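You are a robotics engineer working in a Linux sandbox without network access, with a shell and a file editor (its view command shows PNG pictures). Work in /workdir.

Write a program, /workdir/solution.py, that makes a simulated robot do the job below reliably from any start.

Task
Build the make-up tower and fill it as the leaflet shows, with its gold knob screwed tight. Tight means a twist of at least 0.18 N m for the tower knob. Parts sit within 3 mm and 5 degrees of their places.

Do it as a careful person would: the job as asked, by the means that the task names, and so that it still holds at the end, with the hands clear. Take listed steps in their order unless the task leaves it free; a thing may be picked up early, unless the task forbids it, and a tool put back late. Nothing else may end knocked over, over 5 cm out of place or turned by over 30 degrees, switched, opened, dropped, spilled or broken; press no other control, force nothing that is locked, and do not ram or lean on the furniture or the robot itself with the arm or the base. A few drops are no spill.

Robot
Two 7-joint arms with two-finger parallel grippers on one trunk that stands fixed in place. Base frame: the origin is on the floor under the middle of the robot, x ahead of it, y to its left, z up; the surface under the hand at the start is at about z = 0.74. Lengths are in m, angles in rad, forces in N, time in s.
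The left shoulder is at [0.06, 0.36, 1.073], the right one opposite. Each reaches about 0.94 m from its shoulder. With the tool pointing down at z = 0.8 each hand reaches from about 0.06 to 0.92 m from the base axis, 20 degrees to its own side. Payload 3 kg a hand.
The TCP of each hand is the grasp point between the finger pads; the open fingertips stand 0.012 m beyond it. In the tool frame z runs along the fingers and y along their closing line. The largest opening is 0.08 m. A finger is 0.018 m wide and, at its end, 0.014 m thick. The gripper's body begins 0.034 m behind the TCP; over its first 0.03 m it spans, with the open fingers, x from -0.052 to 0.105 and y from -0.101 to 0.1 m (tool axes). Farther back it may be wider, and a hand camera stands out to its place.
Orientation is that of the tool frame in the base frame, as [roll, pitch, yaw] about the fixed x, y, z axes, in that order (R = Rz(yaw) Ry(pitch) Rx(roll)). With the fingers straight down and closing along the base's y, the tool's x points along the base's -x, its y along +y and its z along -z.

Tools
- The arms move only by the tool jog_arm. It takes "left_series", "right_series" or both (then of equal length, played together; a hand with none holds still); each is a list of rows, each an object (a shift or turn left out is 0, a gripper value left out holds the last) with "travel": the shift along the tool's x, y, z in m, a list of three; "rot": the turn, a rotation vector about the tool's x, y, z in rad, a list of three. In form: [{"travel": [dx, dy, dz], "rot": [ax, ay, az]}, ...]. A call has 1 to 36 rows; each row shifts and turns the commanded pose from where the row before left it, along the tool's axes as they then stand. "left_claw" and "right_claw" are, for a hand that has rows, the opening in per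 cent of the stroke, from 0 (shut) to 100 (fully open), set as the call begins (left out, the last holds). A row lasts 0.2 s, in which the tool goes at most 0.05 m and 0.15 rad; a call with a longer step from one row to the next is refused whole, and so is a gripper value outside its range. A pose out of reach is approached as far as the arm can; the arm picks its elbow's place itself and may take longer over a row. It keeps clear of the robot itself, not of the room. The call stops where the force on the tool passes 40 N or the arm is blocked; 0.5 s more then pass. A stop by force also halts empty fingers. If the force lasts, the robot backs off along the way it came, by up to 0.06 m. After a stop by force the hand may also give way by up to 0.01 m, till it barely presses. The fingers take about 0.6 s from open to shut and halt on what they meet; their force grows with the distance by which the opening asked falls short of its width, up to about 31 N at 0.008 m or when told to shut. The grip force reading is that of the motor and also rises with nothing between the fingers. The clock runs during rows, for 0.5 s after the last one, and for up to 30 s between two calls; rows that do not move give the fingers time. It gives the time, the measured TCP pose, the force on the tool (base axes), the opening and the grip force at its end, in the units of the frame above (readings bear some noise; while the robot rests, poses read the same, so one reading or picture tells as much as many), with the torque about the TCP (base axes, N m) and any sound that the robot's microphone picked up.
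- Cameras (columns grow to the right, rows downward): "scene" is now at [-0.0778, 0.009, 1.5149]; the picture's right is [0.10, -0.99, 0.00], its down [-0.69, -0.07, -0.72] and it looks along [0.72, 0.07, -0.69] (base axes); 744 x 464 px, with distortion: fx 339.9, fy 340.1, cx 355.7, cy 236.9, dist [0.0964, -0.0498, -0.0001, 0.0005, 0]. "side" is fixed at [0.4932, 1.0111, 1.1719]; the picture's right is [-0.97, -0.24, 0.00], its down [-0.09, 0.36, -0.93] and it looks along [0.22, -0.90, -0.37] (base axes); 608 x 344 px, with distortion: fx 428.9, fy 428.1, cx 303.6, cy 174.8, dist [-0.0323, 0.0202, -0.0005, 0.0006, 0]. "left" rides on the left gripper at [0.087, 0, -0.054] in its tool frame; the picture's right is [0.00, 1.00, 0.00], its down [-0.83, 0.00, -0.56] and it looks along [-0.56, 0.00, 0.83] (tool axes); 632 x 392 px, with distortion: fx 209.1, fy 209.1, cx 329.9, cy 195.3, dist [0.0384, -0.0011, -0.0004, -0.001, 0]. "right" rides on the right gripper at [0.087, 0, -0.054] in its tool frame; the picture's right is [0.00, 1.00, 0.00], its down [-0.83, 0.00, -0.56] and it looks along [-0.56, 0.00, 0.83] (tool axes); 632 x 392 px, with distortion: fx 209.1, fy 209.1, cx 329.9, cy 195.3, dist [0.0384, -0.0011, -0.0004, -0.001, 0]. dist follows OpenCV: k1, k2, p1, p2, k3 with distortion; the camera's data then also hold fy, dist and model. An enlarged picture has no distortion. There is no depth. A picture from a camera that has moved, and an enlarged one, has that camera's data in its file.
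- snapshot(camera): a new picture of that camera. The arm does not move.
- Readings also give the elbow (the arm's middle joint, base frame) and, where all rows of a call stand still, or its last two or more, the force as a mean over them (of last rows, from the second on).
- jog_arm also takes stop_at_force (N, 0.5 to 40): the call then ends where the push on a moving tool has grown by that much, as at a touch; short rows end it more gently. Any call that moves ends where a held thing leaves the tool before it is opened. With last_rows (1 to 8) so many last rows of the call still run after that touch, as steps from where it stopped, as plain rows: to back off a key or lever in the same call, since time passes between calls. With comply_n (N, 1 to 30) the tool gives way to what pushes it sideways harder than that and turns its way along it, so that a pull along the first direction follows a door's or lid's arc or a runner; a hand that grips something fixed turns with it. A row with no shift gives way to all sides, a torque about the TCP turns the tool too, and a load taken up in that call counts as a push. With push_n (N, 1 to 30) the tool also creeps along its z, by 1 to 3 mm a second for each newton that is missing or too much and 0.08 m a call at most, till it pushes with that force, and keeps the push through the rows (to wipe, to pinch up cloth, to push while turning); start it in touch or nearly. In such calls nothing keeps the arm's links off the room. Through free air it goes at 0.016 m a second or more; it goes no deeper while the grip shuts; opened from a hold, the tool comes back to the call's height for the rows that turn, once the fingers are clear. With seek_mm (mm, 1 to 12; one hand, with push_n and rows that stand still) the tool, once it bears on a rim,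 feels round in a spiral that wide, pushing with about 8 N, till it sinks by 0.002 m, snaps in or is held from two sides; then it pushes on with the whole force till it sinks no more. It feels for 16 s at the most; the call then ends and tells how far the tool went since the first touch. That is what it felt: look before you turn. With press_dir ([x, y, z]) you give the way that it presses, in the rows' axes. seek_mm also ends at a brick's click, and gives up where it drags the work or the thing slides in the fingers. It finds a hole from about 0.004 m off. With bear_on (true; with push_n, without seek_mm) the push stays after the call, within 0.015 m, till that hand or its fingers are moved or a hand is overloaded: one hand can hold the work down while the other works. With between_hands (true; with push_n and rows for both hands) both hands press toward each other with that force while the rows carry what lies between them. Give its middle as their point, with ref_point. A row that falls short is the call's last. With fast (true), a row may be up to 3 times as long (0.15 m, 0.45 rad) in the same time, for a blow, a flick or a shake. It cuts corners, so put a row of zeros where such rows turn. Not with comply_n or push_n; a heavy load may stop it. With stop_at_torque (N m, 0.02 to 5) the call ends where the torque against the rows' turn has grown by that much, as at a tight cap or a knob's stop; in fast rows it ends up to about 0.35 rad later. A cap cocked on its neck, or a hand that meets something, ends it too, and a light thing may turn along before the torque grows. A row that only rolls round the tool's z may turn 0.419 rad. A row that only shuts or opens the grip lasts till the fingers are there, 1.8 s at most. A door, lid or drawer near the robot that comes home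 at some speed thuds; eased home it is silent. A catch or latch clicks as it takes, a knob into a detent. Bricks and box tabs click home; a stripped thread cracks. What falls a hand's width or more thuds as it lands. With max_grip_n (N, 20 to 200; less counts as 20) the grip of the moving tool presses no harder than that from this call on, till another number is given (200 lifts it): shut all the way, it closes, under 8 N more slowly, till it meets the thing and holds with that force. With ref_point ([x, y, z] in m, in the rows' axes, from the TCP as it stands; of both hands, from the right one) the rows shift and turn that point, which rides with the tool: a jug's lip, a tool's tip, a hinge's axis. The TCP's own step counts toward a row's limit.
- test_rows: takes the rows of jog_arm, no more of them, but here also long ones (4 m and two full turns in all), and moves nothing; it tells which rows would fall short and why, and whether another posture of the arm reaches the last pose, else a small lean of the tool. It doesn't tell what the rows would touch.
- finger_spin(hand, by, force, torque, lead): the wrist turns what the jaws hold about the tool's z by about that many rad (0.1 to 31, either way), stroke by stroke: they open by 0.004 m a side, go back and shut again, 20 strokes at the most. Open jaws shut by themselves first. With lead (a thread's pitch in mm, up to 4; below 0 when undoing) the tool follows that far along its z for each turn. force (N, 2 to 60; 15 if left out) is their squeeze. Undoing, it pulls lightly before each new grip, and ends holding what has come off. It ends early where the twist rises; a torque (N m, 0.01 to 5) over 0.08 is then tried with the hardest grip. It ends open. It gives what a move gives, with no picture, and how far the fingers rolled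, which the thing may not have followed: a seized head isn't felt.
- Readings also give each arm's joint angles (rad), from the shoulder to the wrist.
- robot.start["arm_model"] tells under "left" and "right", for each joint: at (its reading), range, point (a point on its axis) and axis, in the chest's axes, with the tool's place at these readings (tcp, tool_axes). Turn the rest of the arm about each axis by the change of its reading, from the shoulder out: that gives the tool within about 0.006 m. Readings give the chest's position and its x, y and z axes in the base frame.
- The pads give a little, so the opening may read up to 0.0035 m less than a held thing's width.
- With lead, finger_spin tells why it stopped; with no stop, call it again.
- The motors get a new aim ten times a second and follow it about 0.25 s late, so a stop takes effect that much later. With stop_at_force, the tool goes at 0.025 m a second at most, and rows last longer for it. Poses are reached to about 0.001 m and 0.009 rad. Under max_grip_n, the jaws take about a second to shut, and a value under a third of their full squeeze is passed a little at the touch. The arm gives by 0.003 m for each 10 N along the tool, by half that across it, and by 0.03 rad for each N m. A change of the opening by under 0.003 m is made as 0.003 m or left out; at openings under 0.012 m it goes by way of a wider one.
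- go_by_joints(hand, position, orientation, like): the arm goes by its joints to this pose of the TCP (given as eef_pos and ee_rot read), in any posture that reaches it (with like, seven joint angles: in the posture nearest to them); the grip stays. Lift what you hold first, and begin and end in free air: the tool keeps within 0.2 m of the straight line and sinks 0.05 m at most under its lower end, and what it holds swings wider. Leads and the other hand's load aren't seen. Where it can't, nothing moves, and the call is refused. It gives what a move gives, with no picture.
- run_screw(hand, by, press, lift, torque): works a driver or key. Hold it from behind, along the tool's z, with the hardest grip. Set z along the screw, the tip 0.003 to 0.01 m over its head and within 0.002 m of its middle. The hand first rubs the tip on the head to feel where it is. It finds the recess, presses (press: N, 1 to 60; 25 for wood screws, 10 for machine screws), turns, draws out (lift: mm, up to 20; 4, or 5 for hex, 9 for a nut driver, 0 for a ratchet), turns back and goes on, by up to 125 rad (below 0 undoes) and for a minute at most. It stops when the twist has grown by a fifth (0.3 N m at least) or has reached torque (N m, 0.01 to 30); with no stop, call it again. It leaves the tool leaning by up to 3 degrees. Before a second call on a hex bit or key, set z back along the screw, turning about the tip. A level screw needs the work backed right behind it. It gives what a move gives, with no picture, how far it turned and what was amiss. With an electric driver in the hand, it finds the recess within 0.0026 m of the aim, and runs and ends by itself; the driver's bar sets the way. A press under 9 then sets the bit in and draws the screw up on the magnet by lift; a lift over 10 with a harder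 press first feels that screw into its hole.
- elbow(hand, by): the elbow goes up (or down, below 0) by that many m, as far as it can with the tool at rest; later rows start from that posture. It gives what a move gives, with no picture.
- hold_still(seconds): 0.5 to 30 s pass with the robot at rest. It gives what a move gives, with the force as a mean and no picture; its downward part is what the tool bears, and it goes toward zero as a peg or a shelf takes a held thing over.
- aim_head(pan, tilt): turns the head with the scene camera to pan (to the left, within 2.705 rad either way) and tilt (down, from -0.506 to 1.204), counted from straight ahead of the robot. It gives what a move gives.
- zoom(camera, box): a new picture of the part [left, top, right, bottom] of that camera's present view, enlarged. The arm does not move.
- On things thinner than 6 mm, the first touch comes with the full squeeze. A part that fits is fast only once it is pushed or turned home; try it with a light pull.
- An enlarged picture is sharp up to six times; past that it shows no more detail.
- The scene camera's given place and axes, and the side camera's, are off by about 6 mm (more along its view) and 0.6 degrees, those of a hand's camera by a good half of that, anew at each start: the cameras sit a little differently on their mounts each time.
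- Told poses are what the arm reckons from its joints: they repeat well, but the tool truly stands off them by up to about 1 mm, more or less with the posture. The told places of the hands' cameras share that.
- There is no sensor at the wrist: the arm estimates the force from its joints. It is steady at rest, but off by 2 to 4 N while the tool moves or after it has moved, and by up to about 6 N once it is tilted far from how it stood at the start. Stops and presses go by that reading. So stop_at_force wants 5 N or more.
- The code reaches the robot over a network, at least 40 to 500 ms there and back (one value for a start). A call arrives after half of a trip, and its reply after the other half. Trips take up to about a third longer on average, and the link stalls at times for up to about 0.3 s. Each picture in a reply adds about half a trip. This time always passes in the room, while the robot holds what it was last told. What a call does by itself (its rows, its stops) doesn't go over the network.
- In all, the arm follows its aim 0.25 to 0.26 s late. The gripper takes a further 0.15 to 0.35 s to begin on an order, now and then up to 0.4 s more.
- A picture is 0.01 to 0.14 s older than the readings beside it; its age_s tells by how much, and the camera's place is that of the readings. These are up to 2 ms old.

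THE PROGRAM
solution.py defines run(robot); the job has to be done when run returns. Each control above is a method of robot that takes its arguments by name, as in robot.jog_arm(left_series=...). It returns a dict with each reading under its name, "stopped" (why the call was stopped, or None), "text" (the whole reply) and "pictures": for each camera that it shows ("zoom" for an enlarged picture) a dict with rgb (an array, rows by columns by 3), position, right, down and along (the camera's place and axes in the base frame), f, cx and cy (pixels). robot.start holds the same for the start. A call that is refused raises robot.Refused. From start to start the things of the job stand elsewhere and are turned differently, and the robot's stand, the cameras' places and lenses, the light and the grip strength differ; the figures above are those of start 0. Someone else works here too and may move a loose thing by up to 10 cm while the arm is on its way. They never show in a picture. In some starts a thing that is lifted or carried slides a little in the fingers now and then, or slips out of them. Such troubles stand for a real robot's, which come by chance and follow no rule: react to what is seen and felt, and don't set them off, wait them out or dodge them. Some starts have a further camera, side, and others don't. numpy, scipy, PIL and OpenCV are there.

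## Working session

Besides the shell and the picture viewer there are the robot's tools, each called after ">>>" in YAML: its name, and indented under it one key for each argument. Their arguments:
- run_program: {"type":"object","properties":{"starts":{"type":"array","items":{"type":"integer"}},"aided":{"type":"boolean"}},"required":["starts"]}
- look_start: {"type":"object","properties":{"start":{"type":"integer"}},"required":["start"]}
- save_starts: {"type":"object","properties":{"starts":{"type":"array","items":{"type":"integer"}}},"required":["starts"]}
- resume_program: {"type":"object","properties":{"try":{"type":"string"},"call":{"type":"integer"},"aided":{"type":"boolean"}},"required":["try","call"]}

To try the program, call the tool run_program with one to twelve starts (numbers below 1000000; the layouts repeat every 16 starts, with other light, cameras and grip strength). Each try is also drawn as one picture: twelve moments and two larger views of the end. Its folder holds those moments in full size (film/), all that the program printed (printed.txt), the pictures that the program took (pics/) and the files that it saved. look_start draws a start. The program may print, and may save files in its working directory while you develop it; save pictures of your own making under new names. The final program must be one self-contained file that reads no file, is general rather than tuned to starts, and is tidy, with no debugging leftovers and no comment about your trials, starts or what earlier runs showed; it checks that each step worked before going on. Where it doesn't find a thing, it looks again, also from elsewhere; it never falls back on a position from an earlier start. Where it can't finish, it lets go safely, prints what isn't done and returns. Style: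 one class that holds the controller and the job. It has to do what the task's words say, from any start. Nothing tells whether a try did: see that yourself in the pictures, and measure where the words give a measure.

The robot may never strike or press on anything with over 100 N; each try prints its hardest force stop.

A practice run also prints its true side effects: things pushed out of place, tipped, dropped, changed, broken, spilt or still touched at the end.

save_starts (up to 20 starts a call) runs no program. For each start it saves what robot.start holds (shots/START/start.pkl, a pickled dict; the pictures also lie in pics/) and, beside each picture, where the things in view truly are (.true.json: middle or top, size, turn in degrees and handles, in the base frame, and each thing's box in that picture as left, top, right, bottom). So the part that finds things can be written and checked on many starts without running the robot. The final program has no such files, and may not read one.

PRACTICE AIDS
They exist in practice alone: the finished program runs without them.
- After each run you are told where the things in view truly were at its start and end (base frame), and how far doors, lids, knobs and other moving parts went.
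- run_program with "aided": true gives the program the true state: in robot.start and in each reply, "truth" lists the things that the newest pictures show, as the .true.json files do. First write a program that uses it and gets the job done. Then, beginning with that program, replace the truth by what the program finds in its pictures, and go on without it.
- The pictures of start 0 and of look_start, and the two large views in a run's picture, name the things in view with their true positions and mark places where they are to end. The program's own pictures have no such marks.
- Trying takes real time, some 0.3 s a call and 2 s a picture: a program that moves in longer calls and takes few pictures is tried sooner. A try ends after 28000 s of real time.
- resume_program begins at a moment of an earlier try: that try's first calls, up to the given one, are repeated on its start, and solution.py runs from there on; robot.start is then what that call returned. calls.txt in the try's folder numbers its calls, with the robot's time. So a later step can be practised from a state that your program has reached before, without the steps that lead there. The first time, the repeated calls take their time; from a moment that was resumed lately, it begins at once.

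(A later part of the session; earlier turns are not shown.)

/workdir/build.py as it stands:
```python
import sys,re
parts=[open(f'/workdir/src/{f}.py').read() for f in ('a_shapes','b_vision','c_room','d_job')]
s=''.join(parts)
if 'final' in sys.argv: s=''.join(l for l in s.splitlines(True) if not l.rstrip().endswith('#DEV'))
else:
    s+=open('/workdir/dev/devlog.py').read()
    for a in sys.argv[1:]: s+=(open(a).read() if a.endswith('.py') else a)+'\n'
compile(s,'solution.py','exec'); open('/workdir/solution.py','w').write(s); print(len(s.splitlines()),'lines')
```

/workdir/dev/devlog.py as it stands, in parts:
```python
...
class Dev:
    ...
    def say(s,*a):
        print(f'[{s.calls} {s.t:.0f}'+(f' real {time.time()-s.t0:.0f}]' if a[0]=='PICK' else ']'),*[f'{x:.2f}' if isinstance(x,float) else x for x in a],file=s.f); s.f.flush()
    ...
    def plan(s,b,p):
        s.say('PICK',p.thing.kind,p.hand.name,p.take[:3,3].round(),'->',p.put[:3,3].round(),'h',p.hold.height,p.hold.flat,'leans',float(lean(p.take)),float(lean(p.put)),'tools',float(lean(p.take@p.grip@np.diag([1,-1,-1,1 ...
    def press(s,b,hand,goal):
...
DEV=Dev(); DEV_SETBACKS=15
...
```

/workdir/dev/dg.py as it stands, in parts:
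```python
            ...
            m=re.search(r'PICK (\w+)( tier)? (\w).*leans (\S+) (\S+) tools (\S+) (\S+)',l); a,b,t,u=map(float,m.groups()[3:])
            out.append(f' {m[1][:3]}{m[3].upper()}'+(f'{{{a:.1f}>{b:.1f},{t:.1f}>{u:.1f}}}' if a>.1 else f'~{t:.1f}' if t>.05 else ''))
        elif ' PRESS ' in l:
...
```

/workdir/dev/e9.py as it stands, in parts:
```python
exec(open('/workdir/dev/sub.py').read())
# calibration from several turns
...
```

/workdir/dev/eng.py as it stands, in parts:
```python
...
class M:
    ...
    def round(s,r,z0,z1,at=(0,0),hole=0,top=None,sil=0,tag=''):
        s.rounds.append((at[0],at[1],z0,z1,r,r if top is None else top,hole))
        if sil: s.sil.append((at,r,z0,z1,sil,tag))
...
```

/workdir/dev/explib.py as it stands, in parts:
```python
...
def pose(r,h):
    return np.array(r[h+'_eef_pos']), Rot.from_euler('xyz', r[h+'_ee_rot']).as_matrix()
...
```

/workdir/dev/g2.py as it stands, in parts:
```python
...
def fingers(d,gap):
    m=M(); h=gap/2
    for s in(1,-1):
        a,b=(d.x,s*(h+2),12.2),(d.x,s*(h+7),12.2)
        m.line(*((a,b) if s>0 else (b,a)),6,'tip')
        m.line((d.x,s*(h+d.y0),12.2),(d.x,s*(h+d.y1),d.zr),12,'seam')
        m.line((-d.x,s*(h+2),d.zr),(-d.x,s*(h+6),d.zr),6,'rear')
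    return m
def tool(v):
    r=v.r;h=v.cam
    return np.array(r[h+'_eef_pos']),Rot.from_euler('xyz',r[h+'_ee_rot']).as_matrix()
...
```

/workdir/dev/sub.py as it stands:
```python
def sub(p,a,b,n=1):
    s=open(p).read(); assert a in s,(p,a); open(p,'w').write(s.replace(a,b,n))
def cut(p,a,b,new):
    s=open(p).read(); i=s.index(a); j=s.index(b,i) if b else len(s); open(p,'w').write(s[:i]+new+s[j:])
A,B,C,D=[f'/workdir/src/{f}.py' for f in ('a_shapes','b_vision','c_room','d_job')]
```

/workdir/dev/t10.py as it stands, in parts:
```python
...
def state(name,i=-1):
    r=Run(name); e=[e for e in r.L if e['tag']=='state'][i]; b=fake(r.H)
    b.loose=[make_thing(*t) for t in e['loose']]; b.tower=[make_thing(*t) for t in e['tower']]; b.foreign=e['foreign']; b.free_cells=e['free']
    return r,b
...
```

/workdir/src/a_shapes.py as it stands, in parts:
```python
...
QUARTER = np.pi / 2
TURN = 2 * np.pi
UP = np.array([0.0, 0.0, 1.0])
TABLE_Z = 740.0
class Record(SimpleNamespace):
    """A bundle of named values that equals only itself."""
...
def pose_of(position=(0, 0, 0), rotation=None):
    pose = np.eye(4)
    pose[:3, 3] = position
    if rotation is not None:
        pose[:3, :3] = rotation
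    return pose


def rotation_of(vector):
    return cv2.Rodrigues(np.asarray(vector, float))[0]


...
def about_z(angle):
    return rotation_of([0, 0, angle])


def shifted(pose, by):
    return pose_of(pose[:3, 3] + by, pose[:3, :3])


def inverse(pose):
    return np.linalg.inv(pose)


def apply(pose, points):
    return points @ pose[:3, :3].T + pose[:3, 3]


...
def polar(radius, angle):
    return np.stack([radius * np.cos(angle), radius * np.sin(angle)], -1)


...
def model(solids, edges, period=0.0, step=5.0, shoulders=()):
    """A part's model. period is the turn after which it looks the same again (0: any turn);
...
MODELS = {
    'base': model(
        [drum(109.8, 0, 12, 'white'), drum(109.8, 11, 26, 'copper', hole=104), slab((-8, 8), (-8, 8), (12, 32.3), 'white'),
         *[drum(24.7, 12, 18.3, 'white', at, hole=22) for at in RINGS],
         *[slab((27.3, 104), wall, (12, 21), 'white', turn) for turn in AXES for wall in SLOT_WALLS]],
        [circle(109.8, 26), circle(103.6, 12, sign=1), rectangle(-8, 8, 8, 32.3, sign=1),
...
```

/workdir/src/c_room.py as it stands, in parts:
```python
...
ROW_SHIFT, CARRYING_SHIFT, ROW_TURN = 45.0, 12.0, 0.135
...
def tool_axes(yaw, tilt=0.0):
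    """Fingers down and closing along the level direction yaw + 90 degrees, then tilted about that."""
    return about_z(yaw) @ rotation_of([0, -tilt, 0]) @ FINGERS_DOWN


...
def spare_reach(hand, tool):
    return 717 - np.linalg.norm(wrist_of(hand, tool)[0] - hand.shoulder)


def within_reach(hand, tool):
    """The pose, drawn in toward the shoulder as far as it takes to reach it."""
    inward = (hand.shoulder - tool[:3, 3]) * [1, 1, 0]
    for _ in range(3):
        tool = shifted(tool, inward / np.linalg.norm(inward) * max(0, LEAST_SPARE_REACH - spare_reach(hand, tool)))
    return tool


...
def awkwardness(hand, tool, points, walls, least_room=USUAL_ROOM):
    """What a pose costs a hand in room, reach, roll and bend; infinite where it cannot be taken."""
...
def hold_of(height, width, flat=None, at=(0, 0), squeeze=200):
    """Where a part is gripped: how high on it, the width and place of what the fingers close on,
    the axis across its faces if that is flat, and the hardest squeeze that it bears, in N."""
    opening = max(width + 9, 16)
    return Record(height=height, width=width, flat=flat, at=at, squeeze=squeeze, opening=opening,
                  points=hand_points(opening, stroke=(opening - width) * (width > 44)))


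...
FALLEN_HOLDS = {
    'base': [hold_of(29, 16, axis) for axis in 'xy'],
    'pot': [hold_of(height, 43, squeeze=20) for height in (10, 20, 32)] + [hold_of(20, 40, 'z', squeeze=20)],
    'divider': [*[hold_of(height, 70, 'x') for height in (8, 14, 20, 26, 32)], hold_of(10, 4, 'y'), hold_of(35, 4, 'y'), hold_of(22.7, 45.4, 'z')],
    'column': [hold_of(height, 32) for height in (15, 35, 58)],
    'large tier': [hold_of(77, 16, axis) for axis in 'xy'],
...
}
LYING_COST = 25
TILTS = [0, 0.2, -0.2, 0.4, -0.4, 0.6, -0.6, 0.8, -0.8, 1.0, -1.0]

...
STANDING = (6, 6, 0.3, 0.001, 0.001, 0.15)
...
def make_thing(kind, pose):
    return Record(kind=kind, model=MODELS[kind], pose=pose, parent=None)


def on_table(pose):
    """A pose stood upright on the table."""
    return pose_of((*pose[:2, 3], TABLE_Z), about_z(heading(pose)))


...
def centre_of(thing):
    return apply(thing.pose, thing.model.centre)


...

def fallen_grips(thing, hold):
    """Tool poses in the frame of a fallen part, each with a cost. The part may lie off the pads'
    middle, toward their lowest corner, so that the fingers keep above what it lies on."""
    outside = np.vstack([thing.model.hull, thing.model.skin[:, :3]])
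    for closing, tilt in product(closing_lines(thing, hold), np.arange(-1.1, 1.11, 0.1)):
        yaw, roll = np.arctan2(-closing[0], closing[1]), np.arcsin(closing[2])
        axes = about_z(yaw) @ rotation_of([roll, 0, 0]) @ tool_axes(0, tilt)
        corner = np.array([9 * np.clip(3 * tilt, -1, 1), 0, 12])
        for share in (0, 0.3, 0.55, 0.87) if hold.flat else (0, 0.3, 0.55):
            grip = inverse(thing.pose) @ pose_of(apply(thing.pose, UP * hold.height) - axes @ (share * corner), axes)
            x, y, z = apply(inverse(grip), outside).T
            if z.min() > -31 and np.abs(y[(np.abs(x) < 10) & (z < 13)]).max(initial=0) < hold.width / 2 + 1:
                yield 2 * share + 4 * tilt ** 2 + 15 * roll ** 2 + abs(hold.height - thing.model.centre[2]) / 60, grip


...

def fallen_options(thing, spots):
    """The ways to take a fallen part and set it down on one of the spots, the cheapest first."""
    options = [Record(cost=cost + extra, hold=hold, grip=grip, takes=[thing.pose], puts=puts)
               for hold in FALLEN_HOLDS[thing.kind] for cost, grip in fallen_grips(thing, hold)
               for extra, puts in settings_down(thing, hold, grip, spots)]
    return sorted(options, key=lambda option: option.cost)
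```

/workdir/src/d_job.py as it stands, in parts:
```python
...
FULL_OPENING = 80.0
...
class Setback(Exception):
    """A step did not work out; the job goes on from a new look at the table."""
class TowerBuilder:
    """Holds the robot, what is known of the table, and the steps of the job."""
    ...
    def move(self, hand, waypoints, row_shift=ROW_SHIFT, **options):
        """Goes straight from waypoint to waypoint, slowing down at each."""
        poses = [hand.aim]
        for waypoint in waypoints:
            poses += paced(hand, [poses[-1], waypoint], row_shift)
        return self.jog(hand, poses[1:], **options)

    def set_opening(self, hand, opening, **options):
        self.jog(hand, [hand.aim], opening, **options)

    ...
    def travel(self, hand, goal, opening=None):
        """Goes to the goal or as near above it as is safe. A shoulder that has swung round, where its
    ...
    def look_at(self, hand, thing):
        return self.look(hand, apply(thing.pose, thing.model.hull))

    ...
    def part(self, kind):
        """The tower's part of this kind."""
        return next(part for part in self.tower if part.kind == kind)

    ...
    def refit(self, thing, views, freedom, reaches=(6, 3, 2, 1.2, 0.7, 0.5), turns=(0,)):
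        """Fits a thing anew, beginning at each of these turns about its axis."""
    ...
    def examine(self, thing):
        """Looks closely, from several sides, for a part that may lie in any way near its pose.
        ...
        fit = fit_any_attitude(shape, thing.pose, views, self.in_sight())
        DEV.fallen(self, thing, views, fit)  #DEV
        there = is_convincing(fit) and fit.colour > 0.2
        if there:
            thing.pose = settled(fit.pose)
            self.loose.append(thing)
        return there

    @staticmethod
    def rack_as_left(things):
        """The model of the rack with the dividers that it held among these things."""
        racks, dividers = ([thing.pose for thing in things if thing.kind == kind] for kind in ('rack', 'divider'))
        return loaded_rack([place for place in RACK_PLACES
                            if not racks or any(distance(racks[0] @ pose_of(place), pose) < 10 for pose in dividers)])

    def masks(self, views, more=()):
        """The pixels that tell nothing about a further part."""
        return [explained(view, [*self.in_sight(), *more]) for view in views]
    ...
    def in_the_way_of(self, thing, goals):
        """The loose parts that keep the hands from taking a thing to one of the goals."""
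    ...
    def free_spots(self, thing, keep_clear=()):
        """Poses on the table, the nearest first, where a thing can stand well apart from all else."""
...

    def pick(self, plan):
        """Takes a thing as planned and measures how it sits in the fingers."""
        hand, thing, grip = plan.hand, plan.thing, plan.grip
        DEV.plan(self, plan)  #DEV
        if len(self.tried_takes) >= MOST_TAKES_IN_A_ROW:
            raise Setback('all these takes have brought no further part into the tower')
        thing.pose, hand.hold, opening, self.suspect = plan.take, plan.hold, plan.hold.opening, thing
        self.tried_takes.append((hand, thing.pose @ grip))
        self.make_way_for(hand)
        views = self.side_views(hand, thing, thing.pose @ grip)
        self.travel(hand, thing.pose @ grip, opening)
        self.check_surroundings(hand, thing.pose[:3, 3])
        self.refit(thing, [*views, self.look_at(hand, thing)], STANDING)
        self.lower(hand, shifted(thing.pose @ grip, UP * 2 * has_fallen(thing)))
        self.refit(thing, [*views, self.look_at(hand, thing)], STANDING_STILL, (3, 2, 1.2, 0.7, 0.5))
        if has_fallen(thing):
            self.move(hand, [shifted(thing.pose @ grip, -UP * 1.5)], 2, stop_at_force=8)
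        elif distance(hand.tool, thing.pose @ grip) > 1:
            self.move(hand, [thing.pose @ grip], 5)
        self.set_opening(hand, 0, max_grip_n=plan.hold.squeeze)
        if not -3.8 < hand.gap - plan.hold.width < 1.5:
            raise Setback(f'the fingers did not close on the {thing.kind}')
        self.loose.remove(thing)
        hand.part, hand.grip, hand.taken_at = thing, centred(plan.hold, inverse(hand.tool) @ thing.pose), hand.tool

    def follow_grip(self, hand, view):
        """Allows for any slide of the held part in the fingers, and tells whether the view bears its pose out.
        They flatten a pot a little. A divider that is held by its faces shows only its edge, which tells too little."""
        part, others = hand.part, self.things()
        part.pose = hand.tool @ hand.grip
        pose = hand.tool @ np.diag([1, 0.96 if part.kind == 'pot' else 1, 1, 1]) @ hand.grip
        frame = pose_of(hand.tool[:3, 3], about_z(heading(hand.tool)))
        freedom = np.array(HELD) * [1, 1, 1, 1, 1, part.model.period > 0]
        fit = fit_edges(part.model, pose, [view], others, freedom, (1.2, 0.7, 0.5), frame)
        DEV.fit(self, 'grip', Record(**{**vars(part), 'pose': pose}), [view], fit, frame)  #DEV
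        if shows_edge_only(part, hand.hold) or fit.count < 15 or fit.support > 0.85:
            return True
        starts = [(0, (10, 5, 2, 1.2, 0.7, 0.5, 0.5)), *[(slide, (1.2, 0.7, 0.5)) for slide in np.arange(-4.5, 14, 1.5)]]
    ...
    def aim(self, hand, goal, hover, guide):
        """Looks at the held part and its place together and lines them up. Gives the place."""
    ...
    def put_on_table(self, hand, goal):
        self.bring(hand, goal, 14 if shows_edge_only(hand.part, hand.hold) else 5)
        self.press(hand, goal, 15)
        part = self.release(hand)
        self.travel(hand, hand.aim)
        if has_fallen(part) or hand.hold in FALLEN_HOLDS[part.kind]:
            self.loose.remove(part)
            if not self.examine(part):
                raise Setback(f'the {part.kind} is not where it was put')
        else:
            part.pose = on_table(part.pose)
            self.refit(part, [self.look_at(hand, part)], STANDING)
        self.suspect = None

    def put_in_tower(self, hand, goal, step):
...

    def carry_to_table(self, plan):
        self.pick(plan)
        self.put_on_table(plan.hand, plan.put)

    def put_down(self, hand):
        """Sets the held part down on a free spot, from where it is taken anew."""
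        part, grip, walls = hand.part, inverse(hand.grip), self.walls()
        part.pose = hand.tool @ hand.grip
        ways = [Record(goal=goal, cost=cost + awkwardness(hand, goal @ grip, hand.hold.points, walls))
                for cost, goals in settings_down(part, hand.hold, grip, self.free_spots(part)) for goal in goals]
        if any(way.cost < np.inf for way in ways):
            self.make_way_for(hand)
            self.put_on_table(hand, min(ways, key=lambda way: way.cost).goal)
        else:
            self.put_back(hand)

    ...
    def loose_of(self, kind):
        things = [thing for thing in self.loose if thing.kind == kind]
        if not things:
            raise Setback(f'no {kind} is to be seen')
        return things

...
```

```bash
cd /workdir && cat dev/slips.py; python dev/slips.py | tail -50; grep -n "PICK column" -A28 runs/030_start68/log.txt | cut -c1-200 | tail -19
```

```text
import glob,re,numpy as np,sys
for d in sorted(glob.glob('/workdir/runs/0[12]*')):
    try: L=open(d+'/log.txt').read().splitlines()
    except: continue
    pick=None
    for i,l in enumerate(L):
        if ' PICK ' in l: pick=i
        if 'SETBACK' in l and 'slipped' in l and pick is not None and not any('NOTE DROP' in x for x in L[pick:i]):
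            m=re.search(r'PICK ([a-z ]+) (left|right) \[(.*?)\] -> \[(.*?)\]',L[pick])
            if not m: continue
            jogs=[x for x in L[pick:i] if ' jog ' in x]; k=[j for j,x in enumerate(jogs) if 'ip_n' in x]
            if not k: continue
            after=jogs[k[-1]+1:]; last=jogs[-1]
            g=re.search(r'jog \w (\d+) \[(.*?)\] err \[(.*?)\].*gap (\S+)',last); at=np.array(g[2].split(),float)+np.array(g[3].split(),float); row=re.search(r'row (\d+)',last)
            take=np.array(m[3].split(),float); put=np.array(m[4].split(),float); kind=m[1]
            end=None
            for x in L[i:]:
                if ' PICK ' in x and f'PICK {kind}' not in x: continue
                f=re.search(r'NOTE fallen '+kind+r' \[.*-> \[(.*?)\] axis \[(.*?)\] col (\S+) sup (\S+)',x)
                if f and float(f[3])>.3 and float(f[4])>.5: end=(np.array(f[1].split(),float).round(),round(float(f[2].split()[2]),1)); break
                if f'PICK {kind}' in x: break
            print(d.split('/')[-1],kind[:5],'call',len(after),'row',row and row[1],'/',g[1],'gap',g[4],'take',take[:2],'hand',at.round(),'moved',round(np.linalg.norm((at-take)[:2])),'of',round(np.linalg.norm((put-take)[:2])),'end',end and f'{end[0]} z{end[1]} d{np.linalg.norm((end[0]-take)[:2]):.0f}')
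016_start7 lipst call 1 row 6 / 14 gap 5.90 take [ 713. -193.] hand [ 711. -184.  885.] moved 9 of 256 end None
016_start7 lipst call 1 row 5 / 12 gap 6.50 take [ 642. -457.] hand [ 641. -457.  871.] moved 1 of 212 end None
016_start7 lipst call 2 row 6 / 10 gap 12.70 take [ 782. -297.] hand [ 622. -158.  836.] moved 212 of 212 end None
017_start33 pot call 1 row 12 / 12 gap 12.30 take [607. 177.] hand [621.  46. 885.] moved 131 of 144 end [592. 130. 761.] z0.0 d49
017_start33 bottl call 1 row 5 / 17 gap 0.00 take [ 705. -375.] hand [ 706. -375.  866.] moved 1 of 408 end [ 690. -357.  755.] z-0.0 d23
017_start38 divid call 1 row 8 / 18 gap 0.00 take [676. 470.] hand [668. 432. 892.] moved 38 of 445 end None
017_start38 knob call 1 row 10 / 19 gap 0.00 take [ 685. -304.] hand [ 677. -214.  869.] moved 91 of 340 end None
017_start38 knob call 1 row 5 / 15 gap 0.00 take [ 678. -260.] hand [ 678. -260.  834.] moved 1 of 296 end None
017_start42 bottl call 1 row 7 / 19 gap 0.00 take [ 667. -188.] hand [ 662. -171.  885.] moved 18 of 210 end [ 686. -192.  754.] z-0.0 d19
017_start44 pot call 1 row 4 / 11 gap 18.40 take [631. 126.] hand [631. 127. 853.] moved 1 of 101 end None
020_start38 pot call 1 row 5 / 13 gap 17.00 take [586.  17.] hand [585.  18. 858.] moved 2 of 208 end None
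020_start44 colum call 1 row 6 / 16 gap 0.00 take [ 746. -153.] hand [ 744. -154.  915.] moved 2 of 177 end [ 730. -158.  756.] z0.0 d17
020_start44 lipst call 1 row 5 / 20 gap 0.00 take [ 678. -507.] hand [ 678. -507.  876.] moved 0 of 517 end [ 672. -488.  750.] z-0.0 d20
023_start45 base call 1 row 7 / 21 gap 0.00 take [814.  67.] hand [809.  65. 891.] moved 5 of 160 end [814.  66. 740.] z1.0 d1
023_start45 divid call 1 row 7 / 19 gap 0.00 take [748. 494.] hand [745. 492. 890.] moved 4 of 488 end [758. 509. 760.] z-0.0 d18
023_start45 small call 1 row 6 / 14 gap 0.00 take [ 813. -199.] hand [ 808. -192.  854.] moved 8 of 279 end [ 809. -199.  740.] z1.0 d4
023_start45 knob call 1 row 4 / 18 gap 0.00 take [ 748. -422.] hand [ 747. -423.  823.] moved 1 of 462 end [ 747. -423.  759.] z-1.0 d1
023_start50 pot call 1 row 14 / 14 gap 33.00 take [586. 160.] hand [626. -14. 887.] moved 179 of 179 end None
023_start50 bottl call 1 row 6 / 16 gap 4.10 take [ 726. -259.] hand [ 726. -247.  876.] moved 12 of 337 end [ 702. -254.  754.] z-0.0 d25
023_start50 small call 1 row 6 / 20 gap 0.00 take [ 902. -193.] hand [ 902. -192.  852.] moved 1 of 321 end [ 903. -193.  740.] z1.0 d1
024_start4 bottl call 1 row 4 / 9 gap 0.00 take [ 799. -356.] hand [ 800. -356.  857.] moved 1 of 474 end [ 800. -356.  740.] z1.0 d1
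024_start4 lipst call 1 row 4 / 9 gap 6.30 take [ 792. -348.] hand [ 793. -349.  862.] moved 1 of 438 end [ 792. -347.  740.] z1.0 d1
024_start7 large call 1 row 15 / 19 gap 0.00 take [943. 495.] hand [758. 229. 935.] moved 324 of 490 end [792. 268. 740.] z1.0 d273
027_start14 bottl call 1 row 7 / 15 gap 0.90 take [ 736. -245.] hand [ 739. -229.  875.] moved 16 of 200 end [ 720. -240.  754.] z-0.0 d17
027_start14 bottl call 1 row 6 / 17 gap 0.00 take [ 683. -482.] hand [ 685. -473.  870.] moved 10 of 443 end [ 684. -483.  754.] z-0.0 d1
027_start14 bottl call 1 row 5 / 36 gap 7.80 take [ 683. -483.] hand [ 673. -455.  833.] moved 30 of 1 end [ 676. -467.  754.] z-0.0 d17
028_start52 pot call 1 row 9 / 23 gap 28.10 take [703. 623.] hand [693. 548. 887.] moved 76 of 653 end [699. 605. 740.] z1.0 d18
028_start52 divid call 1 row 4 / 21 gap 0.00 take [637. 518.] hand [636. 518. 859.] moved 1 of 561 end None
028_start52 divid call 1 row 17 / 20 gap 0.00 take [638. 483.] hand [658.  58. 891.] moved 425 of 526 end [697.  -6. 794.] z-0.7 d493
028_start52 bottl call 1 row 11 / 25 gap 0.00 take [ 643. -378.] hand [ 636. -274.  884.] moved 105 of 448 end [ 668. -320.  754.] z-0.0 d63
028_start55 colum call 1 row 13 / 14 gap 0.00 take [595. 109.] hand [601. -97. 916.] moved 206 of 247 end None
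028_start58 colum call 1 row None / 12 gap 21.60 take [ 634. -174.] hand [ 647. -313.  915.] moved 139 of 139 end [ 629. -307.  756.] z0.0 d133
028_start58 pot call 1 row 5 / 19 gap 17.30 take [612. 482.] hand [613. 482. 861.] moved 1 of 468 end [610. 466. 740.] z1.0 d16
028_start58 pot call 1 row 5 / 20 gap 22.70 take [814. 436.] hand [813. 436. 863.] moved 1 of 528 end [810. 430. 740.] z1.0 d7
028_start58 divid call 1 row 5 / 18 gap 0.00 take [677. 371.] hand [676. 371. 863.] moved 1 of 413 end None
028_start58 bottl call 1 row 7 / 13 gap 0.00 take [598. 151.] hand [599. 128. 880.] moved 23 of 230 end [623. 153. 754.] z-0.0 d25
028_start58 bottl call 1 row 5 / 14 gap 0.00 take [657. 158.] hand [657. 158. 860.] moved 0 of 242 end [676. 169. 755.] z-0.0 d22
028_start58 lipst call 1 row 5 / 19 gap 0.00 take [ 751. -574.] hand [ 751. -573.  873.] moved 1 of 514 end None
259-[320 588]   refit column d [ 0.3  -0.01 -0.05] [1. 0. 4.] z 739.95 sup 0.90 73
260-[321 590]   jog r 1 [ 922. -269.  804.] err [-0.61 -0.4   0.31] [4. 2. 3.] F [0.4 1.3 0.7] gap 41.00 {} 
261-[322 591]   jog r 1 [ 922. -269.  804.] err [-0.61 -0.5   0.31] [4. 2. 3.] F [0.2 1.6 1.6] gap 31.60 {'ip_n': 200, 'claw': 0.0} 
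262-[323 599]   jog r 36 [755. -79. 970.] err [-0.64  0.07  0.29] [2. 2. 3.] F [ 0.9  0.4 -1. ] gap 31.60 {} 
263-[324 603]   jog r 14 [658.  32. 919.] err [-0.28  0.36 -0.62] [0. 3. 2.] F [1.5 0.2 1.3] gap 31.60 {} 
264-[326 604]   around lipstick [765. -91.] 0.00
265-[326 604]   around lipstick [ 632. -140.] 0.00
266-[326 604]   around lipstick [ 852. -101.] 0.00
267-[326 604]   around knob [ 703. -120.] 0.00
268-[327 604]   refit base d [-0.3   0.41  0.38] [ 2. -1. -4.] z 740.67 sup 0.57 208
269-[328 604]   grip column d [0.15 0.37 0.02] [ 5. -2. 21.] z 854.26 sup 0.94 64
270-[329 609]   jog r 10 [658.  32. 842.] err [-0.13 -0.2  -0.52] [-0.  4. -2.] F [-0.3  1.3  1.8] gap 31.60 {'orce': 9} 
271-[331 610]   grip column d [-0.13  0.27 -0.02] [ 3.  2. 18.] z 777.02 sup 0.88 65
272-[331 610]   refit base d [-0.28 -0.46 -0.06] [0. 0. 1.] z 740.60 sup 0.50 90
273-[332 612]   jog r 1 [658.  32. 842.] err [-0.77 -0.22 -0.56] [ 0.  3. -2.] F [-0.3  1.3  1.8] gap 31.60 {} 
274-[333 614]   jog r 17 [658.  32. 813.] err [-0.27  1.18 22.14] [ 1. -3.  0.] F [ 1.3  0.8 -0.7] gap 31.30 {'orce': 10} stopped in row 9 (right hand): the force on the tool changed by as much as was
275-[333 614]  PRESS column [ 1.33 -0.37 18.14] [-0. -3. -1.] F [ 0.05 -1.53 -0.7 ]
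276-[334 616]   jog r 3 [658.  32. 842.] err [-0.17 -1.22 -0.56] [-2.  4.  2.] F [-0.5  0.5 -0.9] gap 31.30 {} 
277-[336 617]   grip column d [ 0.09  0.12 -0.01] [ 1. -1. 24.] z 777.13 sup 0.91 64
```

```bash
cd /workdir && cat dev/drops.py; grep -n "def column\|'column'" src/a_shapes.py; sed -n '/^def model/,/^MODELS/p' src/a_shapes.py | head -150
```

```text
# dev only: lets parts go in mid air
_bring=TowerBuilder.bring
def _dropping(self,hand,goal,hover,guide=None):
    if not hasattr(self,'rng'):
        self.rng=np.random.default_rng(int(abs(self.robot.start['left_eef_pos'][0])*1e4)+int(self.robot.start['pictures']['left']['rgb'].sum())+DROP_SEED)
        self.drop_at={k:set(self.rng.permutation(COUNTS[k])[:DROP_EACH]) for k in DROP_KINDS}
    kind=hand.part.kind; n=sum(p.kind==kind for p in self.tower)
    if (guide or kind=='base') and n in self.drop_at.get(kind,()):
        self.drop_at[kind].discard(n); r=self.rng.random()
        if r<DROP_OVER or r>0.5+DROP_OVER/2:
            share=self.rng.uniform(0.75,1) if r<DROP_OVER else self.rng.uniform(0,0.3)
            self.travel(hand,between(hand,hand.aim,goal@inverse(hand.grip),[share])[0])
        else: self.move(hand,[shifted(hand.aim,UP*self.rng.uniform(35,90))])
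        DEV.say('NOTE DROP',kind,(hand.tool@hand.grip)[:3,3].round())
        hand.part=None
        self.jog(hand,paced(hand,[hand.aim,shifted(hand.aim,[*self.rng.uniform(-20,20,2),40])],8),hand.hold.opening+6)
        raise Setback(f'the {kind} has slipped out of the fingers')
    return _bring(self,hand,goal,hover,guide)
TowerBuilder.bring=_dropping
DROP_SEED=0; DROP_OVER=0.0; DROP_EACH=1; DROP_KINDS=list(HOLDS)
def only(*kinds):
    global STEPS
    STEPS=[s for s in STEPS if s.kind in kinds]
    if 'small tier' not in kinds: TowerBuilder.inspect=lambda s:None
SHIFT_AT={}
_bring2=TowerBuilder.bring
def _shifting(self,hand,goal,hover,guide=None):
    kind=hand.part.kind
    if guide and SHIFT_AT.get(kind)==sum(p.kind==kind for p in self.tower) and kind not in self.__dict__.setdefault('shifted',[]):
        self.shifted.append(kind); rng=np.random.default_rng(int(self.robot.start['pictures']['left']['rgb'].sum())+len(self.shifted)); base=self.tower[0]
        new=shifted(base.pose@pose_of(rotation=about_z(rng.uniform(-.3,.3))),np.r_[polar(rng.uniform(15,80),rng.uniform(0,TURN)),0])
        DEV.say('NOTE SHIFT',(new-base.pose)[:3,3]); goal=new@inverse(base.pose)@goal; self.move_thing(base,new)
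    return _bring2(self,hand,goal,hover,guide)
TowerBuilder.bring=_shifting
260:    'column': model(
def model(solids, edges, period=0.0, step=5.0, shoulders=()):
    """A part's model. period is the turn after which it looks the same again (0: any turn);
    shoulders are a plate's rounded corners as x, z and radius."""
    skin = np.vstack([np.c_[rows, np.full(len(rows), PAINT_INDEX[solid.paint])]
                      for solid in solids for rows in [surface(solid, step)]])
    hull = np.vstack([corners(solid) for solid in solids])
    return Record(solids=solids, edges=np.vstack(edges), skin=skin, hull=hull, period=period, shoulders=shoulders,
                  paints=sorted({PAINT_INDEX[solid.paint] for solid in solids}),
                  radius=np.linalg.norm(hull[:, :2], axis=1).max(), height=hull[:, 2].max(),
                  centre=UP * np.average(skin[:, 2], weights=skin[:, 6]), mean_area=ConvexHull(hull).area / 4)


AXES = [k * QUARTER for k in range(4)]
RINGS = [polar(66.0, angle + QUARTER / 2) for angle in AXES]
CUPS = [polar(34.6, angle) for angle in AXES]
SLOT_WALLS = np.array([(-5.7, -1.5), (1.5, 5.7)])
RACK_PLACES = [np.array([0, y, 8]) for y in (-52.5, -17.5, 17.5, 52.5)]
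# How a divider can stand in a slot: upright, or tipped to either side.
SLOT_STANCES = [np.eye(4)] + [pose_of(6 * UP, rotation_of([angle, 0, 0])) @ pose_of(-5.5 * UP) for angle in (-0.21, 0.21)]

MODELS = {
```

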